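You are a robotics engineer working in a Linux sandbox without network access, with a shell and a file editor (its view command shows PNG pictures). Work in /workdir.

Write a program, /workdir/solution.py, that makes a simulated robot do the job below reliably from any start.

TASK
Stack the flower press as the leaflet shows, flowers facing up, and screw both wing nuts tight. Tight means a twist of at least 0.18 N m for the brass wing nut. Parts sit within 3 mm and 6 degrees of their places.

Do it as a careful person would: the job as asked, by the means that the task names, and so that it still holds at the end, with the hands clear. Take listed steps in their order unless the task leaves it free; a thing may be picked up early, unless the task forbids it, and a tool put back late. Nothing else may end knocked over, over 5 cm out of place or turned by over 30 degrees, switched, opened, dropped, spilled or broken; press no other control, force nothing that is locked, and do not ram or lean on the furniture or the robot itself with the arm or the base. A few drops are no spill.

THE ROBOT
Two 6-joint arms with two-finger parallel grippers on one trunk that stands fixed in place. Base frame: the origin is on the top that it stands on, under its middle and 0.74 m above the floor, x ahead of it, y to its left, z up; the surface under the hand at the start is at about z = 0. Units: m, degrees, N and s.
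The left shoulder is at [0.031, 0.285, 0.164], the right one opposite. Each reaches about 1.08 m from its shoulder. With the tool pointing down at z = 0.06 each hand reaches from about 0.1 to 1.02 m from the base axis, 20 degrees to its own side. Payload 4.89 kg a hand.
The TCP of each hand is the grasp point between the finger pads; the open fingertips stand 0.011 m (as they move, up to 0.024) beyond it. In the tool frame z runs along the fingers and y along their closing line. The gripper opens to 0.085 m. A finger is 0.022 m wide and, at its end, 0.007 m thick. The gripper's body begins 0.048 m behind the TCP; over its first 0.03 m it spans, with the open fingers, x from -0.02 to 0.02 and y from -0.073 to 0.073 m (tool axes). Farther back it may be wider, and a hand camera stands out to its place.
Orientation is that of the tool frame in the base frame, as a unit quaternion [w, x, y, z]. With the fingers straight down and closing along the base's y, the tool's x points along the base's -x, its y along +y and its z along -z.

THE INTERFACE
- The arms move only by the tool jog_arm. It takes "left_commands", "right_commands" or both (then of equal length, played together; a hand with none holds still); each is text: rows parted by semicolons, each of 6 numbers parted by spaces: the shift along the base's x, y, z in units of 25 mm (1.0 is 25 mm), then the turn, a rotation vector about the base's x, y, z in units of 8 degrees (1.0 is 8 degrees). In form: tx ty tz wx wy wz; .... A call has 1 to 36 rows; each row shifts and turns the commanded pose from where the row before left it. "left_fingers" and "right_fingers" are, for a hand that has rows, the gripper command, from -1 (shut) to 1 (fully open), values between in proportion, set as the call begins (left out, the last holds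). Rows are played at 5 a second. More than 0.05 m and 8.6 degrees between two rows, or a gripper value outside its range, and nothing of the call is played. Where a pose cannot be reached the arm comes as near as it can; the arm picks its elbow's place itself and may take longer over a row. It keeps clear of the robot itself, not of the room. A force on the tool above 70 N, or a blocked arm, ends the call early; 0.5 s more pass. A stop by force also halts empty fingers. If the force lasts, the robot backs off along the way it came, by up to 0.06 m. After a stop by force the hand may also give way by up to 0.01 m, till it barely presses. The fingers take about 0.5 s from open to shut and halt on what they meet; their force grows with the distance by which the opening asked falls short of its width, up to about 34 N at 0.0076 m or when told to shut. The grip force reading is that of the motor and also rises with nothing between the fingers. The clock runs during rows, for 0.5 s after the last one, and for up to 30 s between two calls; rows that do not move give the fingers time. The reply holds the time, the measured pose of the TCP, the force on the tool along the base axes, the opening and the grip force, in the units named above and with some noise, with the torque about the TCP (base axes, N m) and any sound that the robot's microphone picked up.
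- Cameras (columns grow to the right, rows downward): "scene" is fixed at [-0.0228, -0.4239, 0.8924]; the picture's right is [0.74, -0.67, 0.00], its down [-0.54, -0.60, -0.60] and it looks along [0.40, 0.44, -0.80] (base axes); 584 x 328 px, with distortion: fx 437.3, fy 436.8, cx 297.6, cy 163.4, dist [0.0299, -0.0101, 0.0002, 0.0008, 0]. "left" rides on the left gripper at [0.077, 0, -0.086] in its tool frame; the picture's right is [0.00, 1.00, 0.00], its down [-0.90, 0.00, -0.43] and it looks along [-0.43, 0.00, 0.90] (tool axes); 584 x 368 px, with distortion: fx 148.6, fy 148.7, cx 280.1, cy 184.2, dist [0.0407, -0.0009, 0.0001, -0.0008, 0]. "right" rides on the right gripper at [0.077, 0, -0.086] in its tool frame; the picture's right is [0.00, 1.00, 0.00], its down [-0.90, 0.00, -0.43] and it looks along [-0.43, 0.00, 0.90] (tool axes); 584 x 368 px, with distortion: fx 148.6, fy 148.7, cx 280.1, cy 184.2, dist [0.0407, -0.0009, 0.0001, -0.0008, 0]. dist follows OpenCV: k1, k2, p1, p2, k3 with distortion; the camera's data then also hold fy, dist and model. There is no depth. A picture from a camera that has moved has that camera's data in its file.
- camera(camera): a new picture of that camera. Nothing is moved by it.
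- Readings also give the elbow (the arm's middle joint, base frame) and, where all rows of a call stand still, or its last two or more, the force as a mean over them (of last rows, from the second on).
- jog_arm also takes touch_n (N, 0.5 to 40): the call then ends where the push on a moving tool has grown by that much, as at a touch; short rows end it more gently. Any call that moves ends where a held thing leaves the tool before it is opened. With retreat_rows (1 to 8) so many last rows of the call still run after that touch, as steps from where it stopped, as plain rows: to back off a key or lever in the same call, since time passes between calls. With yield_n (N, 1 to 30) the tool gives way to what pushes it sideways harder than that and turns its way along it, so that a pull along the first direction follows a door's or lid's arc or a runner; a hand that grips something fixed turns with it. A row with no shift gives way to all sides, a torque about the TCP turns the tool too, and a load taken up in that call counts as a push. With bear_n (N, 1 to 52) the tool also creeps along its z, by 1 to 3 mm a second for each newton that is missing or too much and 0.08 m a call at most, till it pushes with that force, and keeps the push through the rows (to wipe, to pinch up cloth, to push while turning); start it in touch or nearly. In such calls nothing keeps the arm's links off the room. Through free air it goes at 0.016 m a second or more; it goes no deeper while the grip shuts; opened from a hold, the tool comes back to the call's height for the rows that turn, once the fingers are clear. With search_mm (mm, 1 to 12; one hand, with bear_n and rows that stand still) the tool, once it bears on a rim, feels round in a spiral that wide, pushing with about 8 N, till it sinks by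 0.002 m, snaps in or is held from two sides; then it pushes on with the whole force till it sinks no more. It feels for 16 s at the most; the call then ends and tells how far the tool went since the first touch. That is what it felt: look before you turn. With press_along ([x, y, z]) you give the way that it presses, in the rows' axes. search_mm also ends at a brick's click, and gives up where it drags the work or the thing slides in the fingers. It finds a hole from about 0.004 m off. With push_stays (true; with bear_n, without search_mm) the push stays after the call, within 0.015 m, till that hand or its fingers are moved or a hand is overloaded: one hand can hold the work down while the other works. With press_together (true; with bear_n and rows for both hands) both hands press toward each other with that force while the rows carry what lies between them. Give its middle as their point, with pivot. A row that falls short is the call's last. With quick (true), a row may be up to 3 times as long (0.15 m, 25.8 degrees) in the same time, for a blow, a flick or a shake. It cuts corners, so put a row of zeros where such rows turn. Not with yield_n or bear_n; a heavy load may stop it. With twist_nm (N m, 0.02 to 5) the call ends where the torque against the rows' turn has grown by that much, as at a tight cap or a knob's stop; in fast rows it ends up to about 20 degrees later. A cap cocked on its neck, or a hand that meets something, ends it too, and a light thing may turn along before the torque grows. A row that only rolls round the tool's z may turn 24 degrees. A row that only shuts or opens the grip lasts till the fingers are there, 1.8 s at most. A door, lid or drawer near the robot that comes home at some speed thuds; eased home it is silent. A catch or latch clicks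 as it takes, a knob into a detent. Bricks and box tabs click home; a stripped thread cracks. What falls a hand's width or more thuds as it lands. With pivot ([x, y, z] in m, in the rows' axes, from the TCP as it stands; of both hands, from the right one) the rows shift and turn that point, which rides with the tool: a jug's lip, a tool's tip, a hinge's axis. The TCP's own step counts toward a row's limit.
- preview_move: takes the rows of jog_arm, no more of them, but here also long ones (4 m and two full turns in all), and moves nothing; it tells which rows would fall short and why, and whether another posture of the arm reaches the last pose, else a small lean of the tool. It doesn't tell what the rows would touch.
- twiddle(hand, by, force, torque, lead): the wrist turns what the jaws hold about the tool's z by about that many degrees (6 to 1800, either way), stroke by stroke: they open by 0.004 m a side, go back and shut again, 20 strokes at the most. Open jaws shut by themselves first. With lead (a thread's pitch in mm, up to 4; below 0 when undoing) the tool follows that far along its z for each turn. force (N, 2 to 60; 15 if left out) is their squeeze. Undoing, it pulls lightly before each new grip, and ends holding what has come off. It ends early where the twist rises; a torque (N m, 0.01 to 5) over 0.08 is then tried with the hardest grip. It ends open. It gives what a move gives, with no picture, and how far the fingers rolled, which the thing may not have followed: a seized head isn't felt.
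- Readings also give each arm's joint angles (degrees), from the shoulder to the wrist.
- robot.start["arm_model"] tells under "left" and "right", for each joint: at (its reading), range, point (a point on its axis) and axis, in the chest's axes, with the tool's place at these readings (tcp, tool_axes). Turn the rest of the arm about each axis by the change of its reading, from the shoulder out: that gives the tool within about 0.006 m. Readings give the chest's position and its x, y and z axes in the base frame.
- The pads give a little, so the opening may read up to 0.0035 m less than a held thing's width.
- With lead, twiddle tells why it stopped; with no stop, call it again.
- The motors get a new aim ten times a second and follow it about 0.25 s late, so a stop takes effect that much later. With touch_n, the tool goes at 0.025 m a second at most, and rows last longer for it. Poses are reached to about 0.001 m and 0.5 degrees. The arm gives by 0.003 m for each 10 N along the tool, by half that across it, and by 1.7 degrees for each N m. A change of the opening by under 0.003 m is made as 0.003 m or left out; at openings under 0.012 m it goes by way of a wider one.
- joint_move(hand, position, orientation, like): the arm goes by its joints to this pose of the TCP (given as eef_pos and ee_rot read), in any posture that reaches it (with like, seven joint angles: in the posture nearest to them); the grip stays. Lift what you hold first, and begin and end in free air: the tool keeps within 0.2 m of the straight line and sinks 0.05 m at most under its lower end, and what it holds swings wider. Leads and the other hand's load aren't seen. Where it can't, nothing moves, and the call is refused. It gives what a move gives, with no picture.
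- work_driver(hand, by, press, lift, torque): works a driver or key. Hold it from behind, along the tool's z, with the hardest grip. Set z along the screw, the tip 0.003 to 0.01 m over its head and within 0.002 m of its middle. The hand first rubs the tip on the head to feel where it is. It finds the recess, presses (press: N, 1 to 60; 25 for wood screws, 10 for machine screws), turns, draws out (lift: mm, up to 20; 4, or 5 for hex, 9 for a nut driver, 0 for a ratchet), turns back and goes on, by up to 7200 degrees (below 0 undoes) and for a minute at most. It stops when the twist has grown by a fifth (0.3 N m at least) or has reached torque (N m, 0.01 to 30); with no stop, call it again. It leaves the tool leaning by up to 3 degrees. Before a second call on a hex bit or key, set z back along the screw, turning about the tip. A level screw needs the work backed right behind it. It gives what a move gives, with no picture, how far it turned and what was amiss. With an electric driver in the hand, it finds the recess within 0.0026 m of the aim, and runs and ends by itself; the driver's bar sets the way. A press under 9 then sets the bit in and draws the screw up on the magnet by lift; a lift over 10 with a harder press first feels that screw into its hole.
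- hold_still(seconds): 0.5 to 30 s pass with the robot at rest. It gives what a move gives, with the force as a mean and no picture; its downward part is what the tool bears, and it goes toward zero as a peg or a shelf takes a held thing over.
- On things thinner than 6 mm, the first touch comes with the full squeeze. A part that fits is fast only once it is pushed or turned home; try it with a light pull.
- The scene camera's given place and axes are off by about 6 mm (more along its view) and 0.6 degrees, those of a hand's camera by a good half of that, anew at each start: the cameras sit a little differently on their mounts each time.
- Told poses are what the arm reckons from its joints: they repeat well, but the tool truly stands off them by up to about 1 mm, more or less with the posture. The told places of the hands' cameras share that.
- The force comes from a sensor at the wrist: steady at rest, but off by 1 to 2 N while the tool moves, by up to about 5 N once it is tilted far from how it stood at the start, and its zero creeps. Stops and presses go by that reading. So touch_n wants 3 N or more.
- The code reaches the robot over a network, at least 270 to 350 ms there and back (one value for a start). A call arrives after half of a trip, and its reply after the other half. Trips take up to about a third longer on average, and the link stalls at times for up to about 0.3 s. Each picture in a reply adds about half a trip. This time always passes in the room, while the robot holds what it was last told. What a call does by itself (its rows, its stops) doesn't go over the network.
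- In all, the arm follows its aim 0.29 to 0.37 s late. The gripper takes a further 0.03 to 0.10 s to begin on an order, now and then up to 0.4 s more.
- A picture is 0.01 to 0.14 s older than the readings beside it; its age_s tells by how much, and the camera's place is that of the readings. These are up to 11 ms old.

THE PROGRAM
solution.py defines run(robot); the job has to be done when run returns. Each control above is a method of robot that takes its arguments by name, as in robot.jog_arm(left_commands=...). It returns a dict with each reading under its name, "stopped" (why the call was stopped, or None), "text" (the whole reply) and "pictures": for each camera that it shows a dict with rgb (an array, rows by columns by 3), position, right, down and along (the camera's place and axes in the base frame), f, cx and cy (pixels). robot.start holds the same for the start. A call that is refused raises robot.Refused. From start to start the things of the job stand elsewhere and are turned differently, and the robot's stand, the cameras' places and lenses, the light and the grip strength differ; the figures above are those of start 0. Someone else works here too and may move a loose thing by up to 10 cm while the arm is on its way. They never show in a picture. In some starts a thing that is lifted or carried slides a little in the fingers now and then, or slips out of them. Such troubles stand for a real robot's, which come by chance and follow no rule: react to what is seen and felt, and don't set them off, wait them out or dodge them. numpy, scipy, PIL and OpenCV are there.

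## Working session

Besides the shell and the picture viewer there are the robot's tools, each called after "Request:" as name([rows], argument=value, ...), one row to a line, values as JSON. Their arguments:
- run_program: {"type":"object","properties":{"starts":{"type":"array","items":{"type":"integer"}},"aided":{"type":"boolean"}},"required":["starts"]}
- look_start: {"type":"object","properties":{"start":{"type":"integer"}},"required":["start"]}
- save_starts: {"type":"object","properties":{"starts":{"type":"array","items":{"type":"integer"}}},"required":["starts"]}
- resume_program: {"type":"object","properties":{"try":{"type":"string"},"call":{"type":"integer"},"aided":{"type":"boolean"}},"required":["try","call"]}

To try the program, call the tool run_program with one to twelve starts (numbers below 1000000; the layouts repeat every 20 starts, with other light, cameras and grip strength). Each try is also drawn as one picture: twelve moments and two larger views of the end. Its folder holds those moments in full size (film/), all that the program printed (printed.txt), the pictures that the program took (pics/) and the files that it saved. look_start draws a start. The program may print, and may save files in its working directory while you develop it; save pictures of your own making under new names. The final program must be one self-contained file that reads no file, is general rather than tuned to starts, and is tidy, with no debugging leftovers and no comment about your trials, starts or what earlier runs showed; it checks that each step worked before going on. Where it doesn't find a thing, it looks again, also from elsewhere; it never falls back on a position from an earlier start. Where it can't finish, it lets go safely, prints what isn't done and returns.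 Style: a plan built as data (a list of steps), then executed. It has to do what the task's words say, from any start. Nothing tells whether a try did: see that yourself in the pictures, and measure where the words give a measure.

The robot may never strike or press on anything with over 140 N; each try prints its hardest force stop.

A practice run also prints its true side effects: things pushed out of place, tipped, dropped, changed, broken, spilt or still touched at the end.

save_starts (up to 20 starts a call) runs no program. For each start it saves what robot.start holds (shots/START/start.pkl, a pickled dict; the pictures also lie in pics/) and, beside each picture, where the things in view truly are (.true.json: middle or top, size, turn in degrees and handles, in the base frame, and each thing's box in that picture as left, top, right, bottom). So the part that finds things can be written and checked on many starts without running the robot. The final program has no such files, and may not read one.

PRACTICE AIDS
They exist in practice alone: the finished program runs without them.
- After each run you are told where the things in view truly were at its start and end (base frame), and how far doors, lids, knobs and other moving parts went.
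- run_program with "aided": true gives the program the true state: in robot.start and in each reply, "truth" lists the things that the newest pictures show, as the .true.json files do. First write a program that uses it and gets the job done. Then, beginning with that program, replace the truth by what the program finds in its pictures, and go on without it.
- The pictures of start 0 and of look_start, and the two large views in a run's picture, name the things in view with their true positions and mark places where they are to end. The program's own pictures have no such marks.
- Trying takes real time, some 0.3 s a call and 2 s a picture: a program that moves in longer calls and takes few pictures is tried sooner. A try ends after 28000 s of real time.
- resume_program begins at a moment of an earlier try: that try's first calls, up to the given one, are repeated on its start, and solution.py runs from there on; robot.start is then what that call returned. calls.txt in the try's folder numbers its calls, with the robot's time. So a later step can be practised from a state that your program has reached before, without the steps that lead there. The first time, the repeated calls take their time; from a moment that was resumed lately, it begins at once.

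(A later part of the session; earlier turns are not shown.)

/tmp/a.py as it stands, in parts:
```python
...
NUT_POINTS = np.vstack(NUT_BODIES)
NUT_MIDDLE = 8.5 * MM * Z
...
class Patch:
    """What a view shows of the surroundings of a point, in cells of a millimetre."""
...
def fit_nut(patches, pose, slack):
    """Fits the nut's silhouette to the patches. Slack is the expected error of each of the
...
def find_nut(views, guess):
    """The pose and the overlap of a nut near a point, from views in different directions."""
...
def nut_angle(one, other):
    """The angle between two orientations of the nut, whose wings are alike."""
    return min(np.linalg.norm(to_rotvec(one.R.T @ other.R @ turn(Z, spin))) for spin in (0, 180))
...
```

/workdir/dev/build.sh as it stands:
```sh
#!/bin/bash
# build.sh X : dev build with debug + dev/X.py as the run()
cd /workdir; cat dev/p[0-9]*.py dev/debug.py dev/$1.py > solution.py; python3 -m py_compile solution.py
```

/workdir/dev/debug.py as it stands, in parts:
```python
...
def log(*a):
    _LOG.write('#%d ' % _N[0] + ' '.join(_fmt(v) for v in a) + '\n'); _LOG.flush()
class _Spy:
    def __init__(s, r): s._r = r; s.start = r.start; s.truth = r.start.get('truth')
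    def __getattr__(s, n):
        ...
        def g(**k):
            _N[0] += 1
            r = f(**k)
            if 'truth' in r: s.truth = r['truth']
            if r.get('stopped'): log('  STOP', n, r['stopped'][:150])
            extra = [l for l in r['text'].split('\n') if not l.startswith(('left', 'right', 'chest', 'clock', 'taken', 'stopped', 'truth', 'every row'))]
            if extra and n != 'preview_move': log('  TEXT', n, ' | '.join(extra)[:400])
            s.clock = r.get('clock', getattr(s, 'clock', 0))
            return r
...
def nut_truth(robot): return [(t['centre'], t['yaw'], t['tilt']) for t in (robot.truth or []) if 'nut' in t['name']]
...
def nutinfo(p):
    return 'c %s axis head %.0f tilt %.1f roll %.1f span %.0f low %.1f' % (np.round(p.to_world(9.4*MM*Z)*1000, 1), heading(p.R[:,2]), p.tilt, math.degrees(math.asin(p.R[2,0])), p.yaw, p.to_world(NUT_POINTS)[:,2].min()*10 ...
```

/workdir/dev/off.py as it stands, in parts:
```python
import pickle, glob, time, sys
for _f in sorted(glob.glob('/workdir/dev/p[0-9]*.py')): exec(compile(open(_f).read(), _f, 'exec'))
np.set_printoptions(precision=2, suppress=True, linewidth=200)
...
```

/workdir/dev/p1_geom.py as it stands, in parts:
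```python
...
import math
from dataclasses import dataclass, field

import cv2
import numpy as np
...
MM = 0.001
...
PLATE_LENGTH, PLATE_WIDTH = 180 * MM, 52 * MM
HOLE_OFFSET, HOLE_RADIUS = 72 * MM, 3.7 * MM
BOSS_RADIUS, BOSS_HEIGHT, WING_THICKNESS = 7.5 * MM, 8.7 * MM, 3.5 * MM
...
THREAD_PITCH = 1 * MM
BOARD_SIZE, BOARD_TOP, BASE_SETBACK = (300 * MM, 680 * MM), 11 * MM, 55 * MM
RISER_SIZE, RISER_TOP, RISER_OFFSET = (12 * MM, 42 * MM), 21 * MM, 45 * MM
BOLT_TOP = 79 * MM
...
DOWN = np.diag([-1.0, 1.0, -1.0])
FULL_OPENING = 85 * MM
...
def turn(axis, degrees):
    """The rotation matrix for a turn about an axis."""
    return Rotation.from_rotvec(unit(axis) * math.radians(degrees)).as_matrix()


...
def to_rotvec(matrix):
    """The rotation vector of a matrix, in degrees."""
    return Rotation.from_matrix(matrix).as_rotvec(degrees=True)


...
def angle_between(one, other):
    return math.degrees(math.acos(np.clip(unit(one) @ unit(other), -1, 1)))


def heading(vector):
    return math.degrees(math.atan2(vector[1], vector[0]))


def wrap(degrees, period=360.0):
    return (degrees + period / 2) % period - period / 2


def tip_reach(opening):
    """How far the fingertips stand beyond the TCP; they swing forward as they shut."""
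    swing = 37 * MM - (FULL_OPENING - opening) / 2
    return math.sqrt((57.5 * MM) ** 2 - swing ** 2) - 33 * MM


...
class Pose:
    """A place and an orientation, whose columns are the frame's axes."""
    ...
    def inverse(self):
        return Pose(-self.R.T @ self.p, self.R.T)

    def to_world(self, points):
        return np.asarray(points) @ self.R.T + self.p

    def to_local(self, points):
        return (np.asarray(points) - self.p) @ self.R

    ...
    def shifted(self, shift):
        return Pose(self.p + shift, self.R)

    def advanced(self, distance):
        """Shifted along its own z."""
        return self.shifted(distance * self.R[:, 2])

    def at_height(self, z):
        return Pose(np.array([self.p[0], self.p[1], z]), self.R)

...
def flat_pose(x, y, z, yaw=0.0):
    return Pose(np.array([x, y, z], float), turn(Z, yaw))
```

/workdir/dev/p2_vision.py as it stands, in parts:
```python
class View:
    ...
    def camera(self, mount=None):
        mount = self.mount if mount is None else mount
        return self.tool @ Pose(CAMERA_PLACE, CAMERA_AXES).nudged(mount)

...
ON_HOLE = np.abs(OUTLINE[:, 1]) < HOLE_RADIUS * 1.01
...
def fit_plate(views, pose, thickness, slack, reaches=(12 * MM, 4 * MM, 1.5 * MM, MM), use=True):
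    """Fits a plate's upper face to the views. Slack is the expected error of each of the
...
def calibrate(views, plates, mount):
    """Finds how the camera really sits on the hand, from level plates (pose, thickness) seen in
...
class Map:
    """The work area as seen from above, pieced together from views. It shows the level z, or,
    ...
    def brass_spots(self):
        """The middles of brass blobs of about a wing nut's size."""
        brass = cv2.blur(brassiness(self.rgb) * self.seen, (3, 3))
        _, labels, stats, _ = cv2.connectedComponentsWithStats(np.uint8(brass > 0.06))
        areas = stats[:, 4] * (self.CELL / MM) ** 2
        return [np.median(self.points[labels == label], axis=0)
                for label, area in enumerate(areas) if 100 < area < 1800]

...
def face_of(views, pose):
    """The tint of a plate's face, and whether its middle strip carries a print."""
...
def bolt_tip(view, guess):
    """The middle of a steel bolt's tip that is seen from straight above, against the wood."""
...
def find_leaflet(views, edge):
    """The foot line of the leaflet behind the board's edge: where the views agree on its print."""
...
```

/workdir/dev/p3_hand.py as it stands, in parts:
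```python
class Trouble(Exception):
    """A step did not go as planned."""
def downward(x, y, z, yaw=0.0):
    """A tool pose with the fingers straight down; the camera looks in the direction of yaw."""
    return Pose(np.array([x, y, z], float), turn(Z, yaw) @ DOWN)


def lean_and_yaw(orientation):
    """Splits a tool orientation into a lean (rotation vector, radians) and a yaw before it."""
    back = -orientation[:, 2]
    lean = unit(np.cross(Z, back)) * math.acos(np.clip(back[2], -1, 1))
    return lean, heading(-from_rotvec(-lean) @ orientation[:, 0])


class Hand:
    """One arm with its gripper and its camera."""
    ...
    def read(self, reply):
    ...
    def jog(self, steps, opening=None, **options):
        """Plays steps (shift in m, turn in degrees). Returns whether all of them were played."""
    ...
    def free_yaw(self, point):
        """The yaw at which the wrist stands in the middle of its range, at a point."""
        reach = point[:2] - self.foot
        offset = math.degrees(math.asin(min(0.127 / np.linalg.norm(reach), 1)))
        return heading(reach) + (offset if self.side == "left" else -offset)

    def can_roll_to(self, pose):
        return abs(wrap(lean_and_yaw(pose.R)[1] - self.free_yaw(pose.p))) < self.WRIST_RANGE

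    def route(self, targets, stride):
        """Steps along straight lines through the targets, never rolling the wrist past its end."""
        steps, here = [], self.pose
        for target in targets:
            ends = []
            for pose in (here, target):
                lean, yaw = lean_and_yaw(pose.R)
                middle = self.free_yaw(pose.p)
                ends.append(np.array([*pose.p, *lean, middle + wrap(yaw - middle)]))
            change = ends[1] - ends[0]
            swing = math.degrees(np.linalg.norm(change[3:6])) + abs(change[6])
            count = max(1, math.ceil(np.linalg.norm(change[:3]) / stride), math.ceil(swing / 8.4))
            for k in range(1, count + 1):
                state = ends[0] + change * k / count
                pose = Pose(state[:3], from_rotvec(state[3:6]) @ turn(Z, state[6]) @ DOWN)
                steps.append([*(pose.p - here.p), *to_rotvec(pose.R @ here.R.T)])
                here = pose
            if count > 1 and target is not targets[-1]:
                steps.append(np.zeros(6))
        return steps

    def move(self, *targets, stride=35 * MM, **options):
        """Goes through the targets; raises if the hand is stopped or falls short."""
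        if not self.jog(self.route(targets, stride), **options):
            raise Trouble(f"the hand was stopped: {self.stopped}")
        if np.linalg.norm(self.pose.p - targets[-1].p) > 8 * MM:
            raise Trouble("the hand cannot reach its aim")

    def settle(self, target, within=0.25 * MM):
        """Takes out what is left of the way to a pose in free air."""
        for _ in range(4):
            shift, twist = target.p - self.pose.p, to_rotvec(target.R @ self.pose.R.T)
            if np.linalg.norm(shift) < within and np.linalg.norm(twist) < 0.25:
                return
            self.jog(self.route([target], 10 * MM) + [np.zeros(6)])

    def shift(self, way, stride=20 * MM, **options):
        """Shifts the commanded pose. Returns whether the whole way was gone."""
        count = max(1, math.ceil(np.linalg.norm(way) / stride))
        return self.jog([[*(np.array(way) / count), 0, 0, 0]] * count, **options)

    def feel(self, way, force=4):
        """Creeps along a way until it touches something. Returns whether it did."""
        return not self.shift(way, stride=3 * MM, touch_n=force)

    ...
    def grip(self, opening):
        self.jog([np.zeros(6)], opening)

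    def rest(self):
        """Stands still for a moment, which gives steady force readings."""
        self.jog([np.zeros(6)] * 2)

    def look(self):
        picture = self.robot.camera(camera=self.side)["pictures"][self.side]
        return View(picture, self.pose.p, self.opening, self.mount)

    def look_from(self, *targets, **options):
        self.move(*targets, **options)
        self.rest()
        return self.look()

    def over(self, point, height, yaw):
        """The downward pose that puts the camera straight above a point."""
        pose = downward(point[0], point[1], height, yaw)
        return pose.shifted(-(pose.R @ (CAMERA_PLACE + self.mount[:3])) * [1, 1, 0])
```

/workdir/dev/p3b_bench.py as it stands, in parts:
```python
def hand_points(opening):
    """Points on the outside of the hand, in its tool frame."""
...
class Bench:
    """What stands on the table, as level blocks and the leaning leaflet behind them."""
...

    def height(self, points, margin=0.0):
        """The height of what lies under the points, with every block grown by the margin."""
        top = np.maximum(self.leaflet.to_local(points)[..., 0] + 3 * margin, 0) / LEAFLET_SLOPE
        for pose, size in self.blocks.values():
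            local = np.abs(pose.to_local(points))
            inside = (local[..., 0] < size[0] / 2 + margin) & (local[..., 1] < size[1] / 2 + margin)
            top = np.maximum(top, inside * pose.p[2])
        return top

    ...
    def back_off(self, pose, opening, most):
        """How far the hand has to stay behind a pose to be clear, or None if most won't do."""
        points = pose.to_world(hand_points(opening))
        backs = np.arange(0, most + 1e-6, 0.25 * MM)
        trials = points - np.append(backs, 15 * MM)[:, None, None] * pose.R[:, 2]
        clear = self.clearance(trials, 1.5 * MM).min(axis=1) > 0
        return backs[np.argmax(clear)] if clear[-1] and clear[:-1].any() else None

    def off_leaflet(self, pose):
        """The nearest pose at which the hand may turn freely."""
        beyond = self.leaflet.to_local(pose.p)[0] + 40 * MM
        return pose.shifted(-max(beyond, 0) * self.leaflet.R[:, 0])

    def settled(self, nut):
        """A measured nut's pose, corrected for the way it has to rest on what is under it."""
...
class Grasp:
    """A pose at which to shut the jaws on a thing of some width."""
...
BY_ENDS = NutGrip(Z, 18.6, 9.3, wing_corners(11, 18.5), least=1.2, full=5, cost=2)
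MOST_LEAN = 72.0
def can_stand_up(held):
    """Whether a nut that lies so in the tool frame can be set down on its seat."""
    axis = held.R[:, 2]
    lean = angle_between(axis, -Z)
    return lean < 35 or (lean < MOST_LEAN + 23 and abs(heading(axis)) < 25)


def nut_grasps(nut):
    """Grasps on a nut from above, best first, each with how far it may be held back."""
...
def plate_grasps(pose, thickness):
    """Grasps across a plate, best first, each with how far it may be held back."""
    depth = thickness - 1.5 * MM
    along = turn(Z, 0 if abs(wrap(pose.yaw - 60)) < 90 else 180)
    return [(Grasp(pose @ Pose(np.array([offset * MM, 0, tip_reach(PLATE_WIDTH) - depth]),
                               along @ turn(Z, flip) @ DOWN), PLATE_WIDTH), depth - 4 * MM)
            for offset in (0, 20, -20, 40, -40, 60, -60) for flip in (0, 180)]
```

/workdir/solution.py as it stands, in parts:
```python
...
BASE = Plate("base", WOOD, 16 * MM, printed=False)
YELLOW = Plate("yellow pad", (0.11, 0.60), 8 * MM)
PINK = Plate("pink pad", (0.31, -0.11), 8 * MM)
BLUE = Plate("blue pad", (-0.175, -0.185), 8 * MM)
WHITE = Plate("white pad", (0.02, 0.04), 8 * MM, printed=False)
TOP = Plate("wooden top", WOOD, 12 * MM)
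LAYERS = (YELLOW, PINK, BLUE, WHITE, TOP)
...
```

```bash
cd /workdir; cat > dev/p4_task.py <<'E'


@dataclass(frozen=True)
class Plate:
    name: str
    tint: tuple
    thickness: float
    printed: bool = True


WOOD = (0.21, 0.32)
BASE = Plate("base", WOOD, 16 * MM, printed=False)
YELLOW = Plate("yellow pad", (0.11, 0.60), 8 * MM)
PINK = Plate("pink pad", (0.31, -0.11), 8 * MM)
BLUE = Plate("blue pad", (-0.175, -0.185), 8 * MM)
WHITE = Plate("white pad", (0.02, 0.04), 8 * MM, printed=False)
TOP = Plate("wooden top", WOOD, 12 * MM)
LAYERS = (YELLOW, PINK, BLUE, WHITE, TOP)  # the leaflet's order, from the base up

TIGHT = 0.27  # N m, well over the 0.18 that is asked for
TRAVEL_HEIGHT = 0.135
CLEAR_OF_WINGS = 46 * MM
PARKING = downward(0.45, 0.24, 0.62)
SURVEYS = (((0.38, -0.17, 0.24, 0), (0.38, 0.05, 0.24, 0), (0.38, 0.27, 0.24, 0)),
           ((0.32, 0.25, 0.27, -40), (0.28, 0.03, 0.27, 0), (0.32, -0.2, 0.27, 40)),
           ((0.30, -0.12, 0.26, 150), (0.34, 0.05, 0.28, 90), (0.30, 0.22, 0.26, 190)))
AROUND_BASE = ((0.05, 0.06, 0.14, 0), (0.08, 0, 0.13, 90), (0, 0.17, 0.13, 90),
               (0.02, -0.06, 0.15, 170), (0.04, -0.1, 0.13, 0), (0, -0.17, 0.13, -90),
               (0.08, 0, 0.13, -90))

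# Expected errors of a pose before it is fitted: x, y, z and the turns about them.
LEVEL = (10 * MM, 10 * MM, 5 * MM, 1e-4, 1e-4, 0.1)
FREE = (10 * MM, 10 * MM, 5 * MM, 0.05, 0.05, 0.1)
RESTING = (3 * MM, 3 * MM, 0.1 * MM, 0.002, 0.002, 0.1)
IN_HAND = (MM, MM, 0.3 * MM, 0.1, 0.1, 0.1)


def looks_like(plate, views, pose):
    """Whether the face at a pose has this plate's colour and shows its flowers, if it has any."""
    colour, printed = face_of(views, pose)
    nearest = min(LAYERS, key=lambda other: np.linalg.norm(colour - other.tint))
    log("   face", plate.name, colour, printed)
    return nearest.tint == plate.tint and printed == plate.printed


class Job:
    """What is known of the scene, and the steps that change it. Each step begins by looking,
    so that it can be taken again after a trouble."""

    def __init__(self, robot):
        self.hand, self.idle = Hand(robot, "right"), Hand(robot, "left")
        self.bench = None
        self.overview = []
        self.places = {}
        self.stack_top = BOARD_TOP + BASE.thickness
        self.bolts = []
        self.turned = {}  # by how many degrees the nut on each bolt has been screwed down
        self.brass = []
        self.loose_nut = None
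        self.taken_from = None

    # Getting about.

    def travel(self, target, height=TRAVEL_HEIGHT, **options):
        """Goes up, across and down, and turns the hand only well away from the leaflet."""
        here, height = self.hand.pose, max(height, target.p[2])
        up, down = here.at_height(max(height, here.p[2])), target.at_height(height)
        across = [self.bench.off_leaflet(pose) for pose in (up, down)] if self.bench else []
        self.hand.move(up, *across, down, target, **options)

    def look_from(self, pose, **options):
        self.travel(pose, **options)
        self.hand.rest()
        return self.hand.look()

    def surveys(self):
        """Sets of views of the whole work area, each from other places than the one before."""
        for stations in SURVEYS:
            yield [self.look_from(downward(*station), opening=FULL_OPENING) for station in stations]

    def choose(self, grasps):
        """The first of the grasps for which the wrist has the range and the hand has the room."""
        for grasp, most in grasps:
            if self.hand.can_roll_to(grasp.pose):
                backs = [self.bench.back_off(grasp.pose, opening, most)
                         for opening in (grasp.opening, grasp.width)]
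                if None not in backs:
                    return Grasp(grasp.pose.advanced(-max(backs)), grasp.width, max(backs) > 0)
        raise Trouble("there is no room for the fingers")

    def take(self, grasp):
        """Feels the way to a grasp from just behind it, and shuts the jaws."""
        hand, along = self.hand, grasp.pose.R[:, 2]
        hand.settle(grasp.pose.advanced(-15 * MM), 0.5 * MM)
        lowest = [grasp.pose.to_world(hand_points(opening))[:, 2].min()
                  for opening in (grasp.opening, grasp.width)]
        swing = max(lowest[0] - lowest[1], 0)
        way = grasp.pose.advanced(grasp.grounded * (swing + 2 * MM)).p - hand.pose.p
        if hand.feel(way):
            log("   touched", grasp.pose.to_local(hand.pose.p) / MM, swing / MM)
            if grasp.pose.to_local(hand.pose.p)[2] < -2.5 * MM:
                raise Trouble("the fingers met something on their way down")
            hand.shift(-(swing + 0.4 * MM) * along)
        elif not grasp.grounded:
            hand.settle(grasp.pose, 0.5 * MM)
        hand.grip(0)
        log("   took", grasp.width, hand.opening, grasp.grounded, grasp.pose.to_local(hand.pose.p) / MM, hand.force)
        if not -4.5 * MM < hand.opening - grasp.width < 2.5 * MM:
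            raise Trouble("the jaws did not close on the part as expected")
        self.taken_from = hand.pose

    def let_go(self, opening):
        """Opens the jaws and draws the hand back along its fingers."""
        self.taken_from = None
        self.hand.grip(min(opening, FULL_OPENING))
        self.hand.move(self.hand.pose.advanced(-22 * MM))

    def recover(self):
        """Puts down what the hand holds where it was taken from, and raises the hand."""
        hand = self.hand
        hand.rest()
        if self.taken_from and hand.opening > 1.5 * MM:
            origin, self.taken_from = self.taken_from, None
            self.travel(origin.shifted(15 * MM * Z))
            hand.feel(-15 * MM * Z)
        self.taken_from = None
        hand.grip(min(hand.opening + 10 * MM, FULL_OPENING))
        hand.move(hand.pose.at_height(max(hand.pose.p[2], TRAVEL_HEIGHT + 15 * MM)))

    # Finding out where things are.

    def make_room(self):
        for hand, pose in ((self.idle, PARKING), (self.hand, downward(0.38, -0.17, 0.32))):
            hand.move(hand.pose.at_height(max(hand.pose.p[2], 0.36)), pose, opening=FULL_OPENING)

    def plates_seen(self, views, chart, plate, height):
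        """Where the views show a plate whose upper face is at about a height, best first."""
        fits = []
        for guess in chart.plates(np.array(plate.tint), 3):
            view = min(views, key=lambda view: np.linalg.norm(view.camera().p - guess.p))
            pose, share = fit_plate([view], guess.at_height(height), plate.thickness, LEVEL)
            log("  candidate", plate.name, pose, share)
            on_leaflet = self.bench and self.bench.leaflet.to_local(pose.p)[0] > -15 * MM
            if share > 0.4 and not on_leaflet and looks_like(plate, [view], pose):
                fits.append((share, pose))
        return [pose for _, pose in sorted(fits, key=lambda fit: -fit[0])]

    def find_parts(self):
        for self.overview in self.surveys():
            chart = Map(self.overview, RISER_TOP + 8 * MM)
            for plate in (BASE, *LAYERS):
                height = (BOARD_TOP if plate is BASE else RISER_TOP) + plate.thickness
                seen = self.plates_seen(self.overview, chart, plate, height)
                if not seen:
                    break
                self.places[plate] = seen[0].at_height(height)
                self.bench = Bench(self.places[BASE])
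            else:
                return
        raise Trouble(f"the {plate.name} is not in sight")

    def calibrate_camera(self):
        x, y, _ = self.places[BASE].p
        views = [self.look_from(downward(x + dx, y + dy, z, yaw), height=z)
                 for dx, dy, z, yaw in AROUND_BASE]
        plates = [(self.places[plate], plate.thickness) for plate in LAYERS]
        poses, misfit = calibrate(views, plates, self.hand.mount)
        log("mount", self.hand.mount * 1000, misfit)
        if misfit > 0.3:
            self.hand.mount[:] = 0
            self.find_parts()
            raise Trouble("the camera's views do not agree")
        self.places.update(zip(LAYERS, poses))
        base, _ = fit_plate(views, self.places[BASE], BASE.thickness, LEVEL, use=~ON_HOLE)
        self.places[BASE] = flat_pose(*base.p[:2], self.stack_top, 90 + wrap(base.yaw - 90, 180))

    def view_of_bolt(self, place, turned=0):
        pose = self.hand.over(place, 0.115, self.places[BASE].yaw + turned)
        return self.look_from(pose, height=0.12, opening=FULL_OPENING)

    def measure_bolt(self, guess):
        """A bolt's tip, from two opposite sides so that the camera's errors cancel."""
        tips = [bolt_tip(self.view_of_bolt(guess, turned), guess) for turned in (0, -180)]
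        log("bolt", tips)
        if any(tip is None for tip in tips) or np.linalg.norm(tips[0] - tips[1]) > 2.5 * MM:
            raise Trouble("a bolt's tip cannot be made out")
        return np.mean(tips, axis=0)

    def map_bench(self):
        guesses = self.places[BASE].at_height(BOLT_TOP).to_world(np.outer((-1, 1), HOLE_OFFSET * X))
        self.bolts = [self.measure_bolt(guess) for guess in guesses]
        span = self.bolts[1] - self.bolts[0]
        if abs(np.linalg.norm(span) - 2 * HOLE_OFFSET) > 1.5 * MM:
            raise Trouble("the bolts are not as far apart as the holes")
        self.places[BASE] = flat_pose(*np.mean(self.bolts, axis=0)[:2], self.stack_top, heading(span))
        self.bench = Bench(self.places[BASE])
        self.bench.leaflet = find_leaflet(self.overview, self.bench.edge)
        self.bench.blocks[BASE] = self.places[BASE], (PLATE_LENGTH, PLATE_WIDTH + 20 * MM)
        for k, bolt in enumerate(self.bolts):
            self.bench.blocks["bolt", k] = Pose(bolt), (10 * MM, 10 * MM)
        for plate, side in itertools.product(LAYERS, (-1, 1)):
            riser = self.places[plate].at_height(RISER_TOP) @ Pose(side * RISER_OFFSET * X)
            self.bench.blocks[plate, side] = riser, RISER_SIZE
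            self.bench.blocks[plate] = self.places[plate], (PLATE_LENGTH, PLATE_WIDTH)
        log("STATE", self.hand.mount * 1000, self.bolts, self.places[BASE])

    # Stacking.

    def plate_guesses(self, plate):
        yield self.places[plate]
        for views in self.surveys():
            for height in (BOARD_TOP + 13 * MM, self.stack_top + plate.thickness, BOLT_TOP):
                yield from self.plates_seen(views, Map(views, height), plate, height)

    def levelled(self, plate, pose):
        """A plate's measured pose, put right if it plainly lies flat on something known."""
        for level in (self.stack_top, RISER_TOP, BOARD_TOP, 0):
            if pose.tilt < 2.5 and abs(pose.p[2] - plate.thickness - level) < 2.5 * MM:
                return flat_pose(*pose.p[:2], level + plate.thickness, pose.yaw)
        return pose

    def sight_plate(self, plate):
        """Looks at a plate from above, and searches for it if it is not where it was."""
        for guess in self.plate_guesses(plate):
            height = max(TRAVEL_HEIGHT, guess.p[2] + 75 * MM)
            pose = downward(*guess.p[:2], height, 60 + wrap(guess.yaw - 60, 180))
            view = self.look_from(self.bench.off_leaflet(pose), opening=PLATE_WIDTH + 10 * MM)
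            pose, share = fit_plate([view], guess, plate.thickness, FREE)
            log("sight", plate.name, pose, share)
            if share > 0.6 and looks_like(plate, [view], pose):
                self.places[plate] = self.levelled(plate, pose)
                return self.places[plate], view
        raise Trouble(f"the {plate.name} is not in sight with its face up")

    def pick_plate(self, plate, pose, view):
        """Takes a plate across its long edges. Returns its pose in the tool frame."""
        self.bench.blocks.pop(plate, None)
        grasp = self.choose(plate_grasps(pose, plate.thickness))
        close = self.look_from(grasp.pose.advanced(-15 * MM).shifted(15 * MM * Z))
        _, share = fit_plate([close], pose, plate.thickness, FREE, reaches=(4 * MM, 1.5 * MM, MM))
        seen, _ = fit_plate([view, close], pose, plate.thickness, FREE)
        log("close", seen, share)
        if share < 0.6 or np.linalg.norm(seen.p - pose.p) > 4 * MM:
            raise Trouble(f"the {plate.name} is no longer where it was")
        seen = self.levelled(plate, seen)
        grasp.pose = seen @ pose.inverse() @ grasp.pose
        self.take(grasp)
        return Pose(self.hand.pose.to_local(seen.p) * [1, 0, 1], DOWN)

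    def hover_plate(self, plate, held, seat):
        """Brings the plate over the bolts, allowing for how it is seen to lie in the fingers."""
        hover = seat.at_height(BOLT_TOP + plate.thickness + 14 * MM)
        for _ in range(4):
            pose = hover @ held.inverse()
            view = self.look_from(pose, height=pose.p[2] + 6 * MM)
            seen, share = fit_plate([view], view.tool @ held, plate.thickness, FREE)
            now = view.tool.inverse() @ seen
            slid, pitch = now.p - held.p, to_rotvec(now.R @ held.R.T)[1]
            log("held", slid / MM, to_rotvec(now.R @ held.R.T), share, self.hand.opening)
            if share < 0.5 or self.hand.opening < PLATE_WIDTH - 5 * MM:
                break
            if abs(pitch) < 4 and abs(slid[2]) < 4 * MM:
                return held.shifted(slid[0] * X)
            held = Pose(now.p * [1, 0, 1], turn(Y, pitch) @ held.R)
        raise Trouble(f"the {plate.name} is not held as it should be")

    def lower_plate(self, plate, held, seat):
        hand = self.hand
        on_tips = seat.at_height(BOLT_TOP + plate.thickness) @ held.inverse()
        end = (seat @ held.inverse()).p[2]
        hand.settle(on_tips.shifted(5 * MM * Z))
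        log("settled", (hand.pose.p - on_tips.p) / MM, to_rotvec(hand.pose.R @ on_tips.R.T))
        hand.feel((end - 6 * MM - hand.pose.p[2]) * Z, force=5)
        log("down", (hand.pose.p - on_tips.at_height(end).p) / MM, hand.force, hand.torque)
        if hand.pose.p[2] > end + 5 * MM:
            hand.jog([np.zeros(6)] * 3, bear_n=8, search_mm=4)
            log("searched", (hand.pose.p - on_tips.at_height(end).p) / MM, hand.force, hand.torque)
        if hand.pose.p[2] > on_tips.p[2] - 10 * MM:
            raise Trouble(f"the {plate.name} does not go over the bolts")
        self.let_go(PLATE_WIDTH + 10 * MM)
        self.places[plate] = seat

    def stack(self, plate):
        seat = self.places[BASE].at_height(self.stack_top + plate.thickness)
        for _ in range(3):
            pose, view = self.sight_plate(plate)
            if np.linalg.norm(pose.p - seat.p) < 2.5 * MM and pose.tilt < 1 \
                    and abs(wrap(pose.yaw - seat.yaw, 180)) < 3:
                self.stack_top = seat.p[2]
                self.bench.blocks[plate] = seat, (PLATE_LENGTH, PLATE_WIDTH)
                return
            held = self.pick_plate(plate, pose, view)
            self.lower_plate(plate, self.hover_plate(plate, held, seat), seat)
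        raise Trouble(f"the {plate.name} does not lie flat on the stack")

    # The wing nuts.

    def nut_guesses(self):
        if self.loose_nut is not None:
            yield self.loose_nut
        for views in self.surveys():
            self.bench.mark_nuts([])
            spots = Map(views, 7 * MM, self.bench).brass_spots()
            self.brass = [spot for spot in spots if self.bench.leaflet.to_local(spot)[0] < 0 and all(
                np.linalg.norm(spot - self.bolts[k]) > 35 * MM for k in self.turned)]
            log("brass", spots, self.brass)
            yield from sorted(self.brass, key=lambda spot: self.bench.leaflet.to_local(spot)[0])

    def sight_nut(self):
        """The pose of a loose nut, from three sides; searches for one if there is need."""
        for guess in self.nut_guesses():
            height = max(0.11, guess[2] + 50 * MM)
            poses = [downward(*guess[:2], height, self.bench.board.yaw + yaw) for yaw in (70, 0, -70)]
            views = [self.look_from(self.bench.off_leaflet(pose), height=height, opening=FULL_OPENING)
                     for pose in poses]
            nut, overlap = find_nut(views, guess)
            log("nut", nut and nutinfo(nut), overlap, nut_truth(self.hand.robot))
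            if overlap > 0.6 and self.bench.leaflet.to_local(nut.p)[0] < 5 * MM:
                self.loose_nut = nut.to_world(NUT_MIDDLE)
                self.bench.mark_nuts([])
                nut = self.bench.settled(nut)
                self.bench.mark_nuts([spot for spot in self.brass
                                      if np.linalg.norm(spot - self.loose_nut) > 25 * MM])
                return nut
        raise Trouble("no loose wing nut is in sight")

    def pick_nut(self, nut):
        """Takes a nut as best it can. Returns its pose in the tool frame."""
        grasp = self.choose(nut_grasps(nut))
        log("grasp", grasp.width, lean_and_yaw(grasp.pose.R), grasp.pose.p, grasp.grounded)
        view = self.look_from(grasp.pose.advanced(-15 * MM).shifted(10 * MM * Z),
                              opening=max(grasp.opening, 36 * MM))
        seen, overlap = fit_nut([Patch(view, nut.to_world(NUT_MIDDLE))], nut, RESTING)
        log("close", (seen.p - nut.p) / MM, nut_angle(seen, nut), overlap)
        if overlap < 0.55 or np.linalg.norm(seen.p - nut.p) > 3 * MM:
            raise Trouble("the nut is no longer where it was")
        self.hand.grip(grasp.opening)
        self.take(grasp)
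        held = self.hand.pose.inverse() @ nut
        return held.shifted(-held.to_world(9.3 * MM * Z)[1] * Y)

    def nut_in_hand(self, held):
        """How the nut is seen to lie in the fingers."""
        self.hand.rest()
        view = self.hand.look()
        expected = view.tool @ held
        seen, overlap = fit_nut([Patch(view, expected.to_world(NUT_MIDDLE))], expected, IN_HAND)
        seen = view.tool.inverse() @ seen
        log("in hand", (seen.to_world(NUT_MIDDLE) - held.to_world(NUT_MIDDLE)) / MM, to_rotvec(seen.R @ held.R.T), overlap, self.hand.opening, nut_truth(self.hand.robot))
        if overlap < 0.45:
            raise Trouble("the nut is not held as it should be")
        return seen

    def set_down(self, held, axes, place):
        """Sets the held nut down at a place, with the tool in an orientation."""
        hand = self.hand
        nut = Pose(np.zeros(3), axes) @ held
        offset = np.append(nut.to_world(NUT_MIDDLE / 2)[:2], nut.to_world(NUT_POINTS)[:, 2].min())
        pose = Pose(place - offset, axes)
        self.travel(downward(*pose.p[:2], 0.15, lean_and_yaw(axes)[1]))
        hand.move(pose.at_height(0.15), pose.shifted(12 * MM * Z))
        self.nut_in_hand(held)
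        width = hand.opening
        touched = hand.feel(pose.p - 2 * MM * Z - hand.pose.p, force=3)
        log("set down", touched, (hand.pose.p - pose.p) / MM, hand.opening, hand.force)
        self.let_go(width + 14 * MM)
        hand.move(hand.pose.at_height(0.15), downward(*hand.pose.p[:2], 0.15, hand.yaw))
        self.loose_nut = place + NUT_MIDDLE

    def stand_up(self, held):
        """Stands the held nut on the press, near enough to its end for the hand to hang over."""
        base, axis = self.places[BASE], held.R[:, 2]
        place = base.at_height(self.stack_top).to_world(35 * MM * X)
        lean = turn(Y, min(angle_between(axis, -Z), MOST_LEAN)) @ DOWN @ turn(Z, -heading(axis))
        options = [turn(Z, base.yaw + way) @ lean for way in (-10, -50)]
        self.set_down(held, next(R for R in options if self.hand.can_roll_to(Pose(place, R))), place)

    def lay_down(self, held):
        """Lays the held nut on a free part of the board, with its wings toward the robot."""
        hand, board = self.hand, self.bench.board
        places = board.to_world([[0.06, y, 0] for y in (-0.13, 0.13, -0.22, 0.22)])
        others = [spot for spot in self.brass if np.linalg.norm(spot - self.loose_nut) > 25 * MM]
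        place = min(places, key=lambda place: np.linalg.norm(place - hand.pose.p)
                    + sum(np.linalg.norm(place - spot) < 70 * MM for spot in others))
        options = [turn(Z, yaw) @ hand.pose.R for yaw in range(0, 360, 15)]
        axes = min((R for R in options if hand.can_roll_to(Pose(place, R))),
                   key=lambda R: R @ held.R[:, 2] @ board.R[:, 0])
        self.set_down(held, axes, place)

    def start_thread(self, k, held):
        """Sets the held nut on a bolt and gives it its first turn. Returns whether it took."""
        hand, bolt = self.hand, self.bolts[k]
        on_tip = downward(0, 0, 0, hand.free_yaw(bolt) + 150)
        on_tip = on_tip.shifted(bolt - on_tip.to_world(held.p))
        self.travel(on_tip.shifted(8 * MM * Z))
        seen = self.nut_in_hand(held)
        if np.linalg.norm(seen.to_world(NUT_MIDDLE) - held.to_world(NUT_MIDDLE)) > 1.5 * MM:
            return False
        hand.settle(on_tip.shifted(2 * MM * Z))
        log("over bolt", (hand.pose.p - on_tip.p) / MM)
        hand.feel(-7 * MM * Z)
        log("on bolt", (hand.pose.p - on_tip.p) / MM, hand.force)
        if on_tip.p[2] - hand.pose.p[2] < MM:
            hand.jog([np.zeros(6)] * 3, bear_n=6, search_mm=4)
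            log("searched", (hand.pose.p - on_tip.p) / MM, hand.force)
            if on_tip.p[2] - hand.pose.p[2] < MM:
                return False
        start = hand.yaw
        free = hand.roll(-300, stride=15, bear_n=5, twist_nm=0.2)
        log("first turn", free, start - hand.yaw, (hand.pose.p - on_tip.p) / MM, hand.force, hand.torque)
        if not free:
            hand.roll(start - hand.yaw + 15, stride=15)
            return False
        self.turned[k], self.loose_nut = start - hand.yaw, None
        self.let_go(CLEAR_OF_WINGS)
        return True

    def nut_on(self, k):
        """The pose of the nut that sits on a bolt, or None."""
        left = max(BOLT_TOP - 2 * MM - THREAD_PITCH * self.turned.get(k, 0) / 360, self.stack_top)
        trials = [flat_pose(*self.bolts[k][:2], left, yaw) for yaw in range(0, 180, 10)]
        patch = Patch(self.view_of_bolt(self.bolts[k]), trials[0].to_world(NUT_MIDDLE))
        nut, overlap = fit_nut([patch], max(trials, key=patch.overlap), RESTING)
        log("on bolt?", k, (nut.p - self.bolts[k]) / MM, nut.yaw, overlap, nut_truth(self.hand.robot))
        return nut if overlap > 0.55 and np.linalg.norm(nut.p - trials[0].p) < 3 * MM else None

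    def put_nut_on(self, k):
        """Brings a loose nut onto a bolt, changing the grip on it as often as that takes."""
        self.turned.pop(k, None)
        self.bolts[k] = self.measure_bolt(self.bolts[k])
        for _ in range(6):
            held = self.pick_nut(self.sight_nut())
            by_boss = 12 * MM < self.hand.opening < 17 * MM
            if by_boss and angle_between(held.R[:, 2], -Z) < 3 and self.start_thread(k, held):
                return
            by_ends = abs(held.R[1, 2]) > 0.7
            (self.stand_up if can_stand_up(held) and not by_ends else self.lay_down)(held)
        raise Trouble("the nut does not go onto its bolt")

    def last_degrees(self, zero):
        """Turns on in small steps until two readings in a row say tight, or the wrist's range
        ends. Returns the twist."""
        hand, twists = self.hand, [0.0]
        while hand.yaw > hand.free_yaw(hand.pose.p) - 155:
            step = np.array([0, 0, 0, 0, 0, 0 if twists[-1] > TIGHT else -5.0])
            hand.jog([step, 0 * step, 0 * step])
            twists.append(hand.torque[2] - zero)
            if min(twists[-2:]) > TIGHT:
                break
        log("creep", np.array(twists), hand.yaw, hand.opening)
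        return min(twists[-2:])

    def tighten(self, k, nut, seated):
        """Screws a nut down in half turns, with a new grip on its boss for each."""
        hand, wings = self.hand, nut.yaw
        middle = hand.free_yaw(nut.p)
        height = self.stack_top + 3 * MM + tip_reach(2 * BOSS_RADIUS)
        for stroke in range(24):
            start = middle + 70 + wrap(wings - middle - 70, 180)
            pose = downward(*self.bolts[k][:2], height, start)
            if stroke == 0:
                self.travel(pose.at_height(0.125), height=0.125, opening=CLEAR_OF_WINGS)
                hand.move(pose, touch_n=5)
            else:
                hand.roll(start - hand.yaw, stride=22.5)
            hand.settle(pose, 0.9 * MM)
            zero = hand.torque[2]
            hand.grip(0)
            if not 11 * MM < hand.opening < 17 * MM:
                raise Trouble("the jaws did not close on the nut's boss")
            seated = seated or not hand.roll(middle - 25 - hand.yaw, stride=15, twist_nm=0.14)
            twist = self.last_degrees(zero) if seated else 0.0
            log("stroke", stroke, start - hand.yaw, (hand.pose.p - pose.p) / MM, hand.opening, hand.force, hand.torque[2] - zero)
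            self.turned[k] += start - hand.yaw
            hand.grip(CLEAR_OF_WINGS)
            if twist > TIGHT:
                hand.move(hand.pose.at_height(TRAVEL_HEIGHT))
                print(f"nut {k + 1}: {twist:.2f} N m after {self.turned[k] / 360:.1f} turns")
                return
            wings, seated = hand.yaw, twist > 0.12
        raise Trouble("the nut turns without getting tight")

    def screw_on(self, k):
        nut = self.nut_on(k) if k in self.turned else None
        if nut is None:
            self.put_nut_on(k)
            nut = self.nut_on(k)
        if nut is None:
            raise Trouble("the nut did not stay on its bolt")
        self.bench.blocks["bolt", k] = Pose(self.bolts[k] + 11 * MM * Z), (36 * MM, 36 * MM)
        self.tighten(k, nut, seated=False)

    def check_nut(self, k):
        """Sees that a nut is on its bolt and has run down far enough, and tries it again."""
        nut = self.nut_on(k)
        if nut is None or THREAD_PITCH * self.turned[k] / 360 < BOLT_TOP - self.stack_top - 4 * MM:
            raise Trouble("the nut is not down on the press")
        self.tighten(k, nut, seated=True)

    def withdraw(self):
        self.hand.move(self.hand.pose.at_height(0.26), opening=FULL_OPENING)
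E
cat > dev/p5_run.py <<'E'


@dataclass
class Step:
    """A method of Job with its arguments."""
    name: str
    action: Callable
    arguments: tuple = ()


PLAN = [
    Step("make room", Job.make_room),
    Step("find the parts", Job.find_parts),
    Step("calibrate the hand's camera", Job.calibrate_camera),
    Step("measure the bolts and the leaflet", Job.map_bench),
    *(Step(f"stack the {plate.name}", Job.stack, (plate,)) for plate in LAYERS),
    Step("screw the first wing nut tight", Job.screw_on, (0,)),
    Step("screw the second wing nut tight", Job.screw_on, (1,)),
    Step("check the second wing nut", Job.check_nut, (1,)),
    Step("check the first wing nut", Job.check_nut, (0,)),
    Step("take the hand away", Job.withdraw),
]
ATTEMPTS = 5


def succeeds(robot, name, action, *arguments):
    try:
        action(*arguments)
        return True
    except (Trouble, robot.Refused) as trouble:
        print(f"{name}: {trouble}")
        log("TROUBLE", name, trouble)
        return False


def execute(robot, job, plan):
    """Takes the steps in their order. Returns those that are left undone."""
    for index, step in enumerate(plan):
        for _ in range(ATTEMPTS):
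            log("STEP", step.name, robot.clock)
            if succeeds(robot, step.name, step.action, job, *step.arguments):
                break
            succeeds(robot, "let go safely", job.recover)
        else:
            return plan[index:]
    return []


def run(robot):
    undone = execute(robot, Job(robot), PLAN)
    print("Not done: " + "; ".join(step.name for step in undone) if undone else "Done.")
E
python3 - <<'E'
s=open('/workdir/dev/p1_geom.py').read()
s=s.replace('from dataclasses import dataclass, field\n','from dataclasses import dataclass, field\nfrom typing import Callable\n')
open('/workdir/dev/p1_geom.py','w').write(s)
s=open('/workdir/dev/p3b_bench.py').read()
s=s.replace('''    def height(self, points, margin=0.0):''','''    def mark_nuts(self, spots):
        """Replaces the blocks that stand for loose nuts."""
        for k in range(4):
            self.blocks.pop(("nut", k), None)
        for k, spot in enumerate(spots[:4]):
            self.blocks["nut", k] = Pose(spot + 8 * MM * Z), (30 * MM, 30 * MM)

    def height(self, points, margin=0.0):''')
open('/workdir/dev/p3b_bench.py','w').write(s)
s=open('/workdir/dev/p3_hand.py').read()
s=s.replace('''    def look_from(self, *targets, **options):
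        self.move(*targets, **options)
        self.rest()
        return self.look()

''','')
s=s.replace('''            change = ends[1] - ends[0]
''','''            change = ends[1] - ends[0]
            if target is not targets[-1] and np.abs(change).max() < 1e-6:
                continue
''')
open('/workdir/dev/p3_hand.py','w').write(s)
s=open('/workdir/dev/debug.py').read()
s=s.replace("s._r = r; s.start = r.start;","s._r = r; s.clock = 0; s.start = r.start;")
s=s.replace("if r.get('stopped'): log('  STOP', n, r['stopped'][:150])","if r.get('stopped') and 'as much as was asked' not in r['stopped']: log('  STOP', n, r['stopped'][:250])")
s+='''
def _save_state(job, name):
    d = {k: v for k, v in job.__dict__.items() if k not in ('hand', 'idle', 'overview')}
    def enc(o):
        if isinstance(o, Pose): return 'Pose(np.array(%r), np.array(%r))' % (o.p.round(6).tolist(), o.R.round(8).tolist())
        if isinstance(o, np.ndarray): return 'np.array(%r)' % o.round(7).tolist()
        if isinstance(o, Plate): return {BASE: 'BASE', YELLOW: 'YELLOW', PINK: 'PINK', BLUE: 'BLUE', WHITE: 'WHITE', TOP: 'TOP'}[o]
        if isinstance(o, Bench): return '_bench(%s)' % enc(o.__dict__)
        if isinstance(o, dict): return '{' + ','.join(enc(k) + ':' + enc(v) for k, v in o.items()) + '}'
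        if isinstance(o, tuple): return '(' + ''.join(enc(v) + ',' for v in o) + ')'
        if isinstance(o, list): return '[' + ','.join(enc(v) for v in o) + ']'
        if isinstance(o, np.floating): return repr(float(o))
        return repr(o)
    with open('states.txt', 'a') as f: f.write('%d\\t%s\\t%s\\t%s\\n' % (_N[0], name, enc(job.hand.mount), enc(d)))
def _bench(d):
    b = Bench.__new__(Bench); b.__dict__.update(d); return b
_succeeds = succeeds
def succeeds(robot, name, action, *a):
    if a and isinstance(a[0], Job):
        a[0].hand.rest(); _save_state(a[0], name)
    return _succeeds(robot, name, action, *a)
_run = run
def run(robot): _run(_Spy(robot))
def _resume(robot, call, name, mount, d):
    robot = _Spy(robot); _N[0] = call
    j = Job(robot); j.hand.mount[:] = mount; j.__dict__.update(d)
    k = [s.name for s in PLAN].index(name)
    print([s.name for s in execute(robot, j, PLAN[k:])])
'''
open('/workdir/dev/debug.py','w').write(s)
E
echo > dev/full.py
cat > dev/resume.sh <<'E'
#!/bin/bash
# resume.sh RUN 'step name substring' [nth] : builds a solution that resumes at that step's start; prints the call number
cd /workdir; python3 - "$@" <<'P'
import sys,glob
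rows=[l.rstrip('\n').split('\t') for l in open(glob.glob('runs/%s*/states.txt'%sys.argv[1])[0])]
r=[x for x in rows if sys.argv[2] in x[1]][int(sys.argv[3]) if len(sys.argv)>3 else 0]
open('dev/res.py','w').write('def run(robot): _resume(robot, %s, %r, %s, %s)\n'%tuple(r)); print('call',r[0],r[1])
P
dev/build.sh res
E
chmod +x dev/resume.sh
sed -i "s#glob.glob('/workdir/dev/p\[0-9\]\*.py')#glob.glob('/workdir/dev/p[0-9]*.py')#" dev/off.py
cat > dev/t_plan.py <<'E'
exec(open('/workdir/dev/off.py').read())
import json
class R0: start=pickle.load(open('/workdir/shots/0/start.pkl','rb'))
for i in range(20):
    t=json.load(open(glob.glob(f'/workdir/shots/{i}/pics/*scene*.true.json')[0])); T=t if isinstance(t,list) else t.get('things',t)
    for cam in ('left','right'):
        t=json.load(open(glob.glob(f'/workdir/shots/{i}/pics/*{cam}*.true.json')[0])); T=T+[x for x in (t if isinstance(t,list) else t.get('things',t)) if x['name'] not in [y['name'] for y in T]]
    g=lambda n:[x for x in T if n in x['name']]
    j=Job(R0); b=g('base')[0]['centre']; base=flat_pose(b[0],b[1],0.071,90); j.bench=B=Bench(base)
    L=g('leaflet')[0]; B.leaflet=flat_pose(*L['centre'][:2],0,L['yaw']+90)@Pose(-0.095*X)
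    B.blocks['s']=base,(0.18,0.052)
    for n in ('yellow','pink','blue','white','press top'):
        for s in (-1,1): B.blocks[n,s]=flat_pose(*g(n)[0]['centre'][:2],RISER_TOP,90)@Pose(s*0.045*X),RISER_SIZE
    for n in g('nut'):
        out=[]
        for roll in ((-19.3,19.3) if n['tilt']==90 else (0,)):
            R=turn(Z,n['yaw'])@turn(X,n['tilt'])@turn(Z,roll)
            if n['tilt']==26: R=turn(turn(Z,-12)@Y,26)@turn(Z,139)
            nut=B.settled(Pose(np.array(n['centre']),R)@Pose(-9.3*MM*Z))
            B.mark_nuts([np.array(m['centre']) for m in g('nut') if m is not n])
            t0=time.time()
            try:
                G=j.choose(nut_grasps(nut)); held=G.pose.inverse()@nut; l,y=lean_and_yaw(G.pose.R)
                out.append('w%.0f lean %s yaw %4.0f tip %.1f %s %.1fs'%(G.width*1000,np.degrees(l[:2]).round(),y,G.pose.to_world(hand_points(G.width))[:,2].min()*1000,'STAND' if can_stand_up(held) and G.width!=BY_ENDS.width*MM else 'fetch',time.time()-t0))
            except Trouble as e: out.append('NONE')
            B.mark_nuts([])
        print(i,n['centre'],n['yaw'],n['tilt'],'gap %.0f'%(-1000*B.leaflet.to_local(nut.to_world(NUT_MIDDLE))[0]),' | '.join(out))
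E
python3 dev/t_plan.py
```

```text
0 [0.412, 0.2, 0.019] -132.0 90 gap 93 w35 lean [ 7. -7.] yaw  -42 tip 11.2 STAND 0.1s | w35 lean [-7.  7.] yaw  -42 tip 11.2 STAND 0.1s
0 [0.446, 0.119, 0.019] 101.0 90 gap 58 w35 lean [-10.  -2.] yaw -169 tip 11.2 STAND 0.1s | w19 lean [ 0. -0.] yaw  101 tip 11.4 fetch 0.2sTraceback (most recent call last):
  File "/workdir/dev/t_plan.py", line 9, in <module>
    j=Job(R0); b=g('base')[0]['centre']; base=flat_pose(b[0],b[1],0.071,90); j.bench=B=Bench(base)
                 ~~~~~~~~~^^^
IndexError: list index out of range
```

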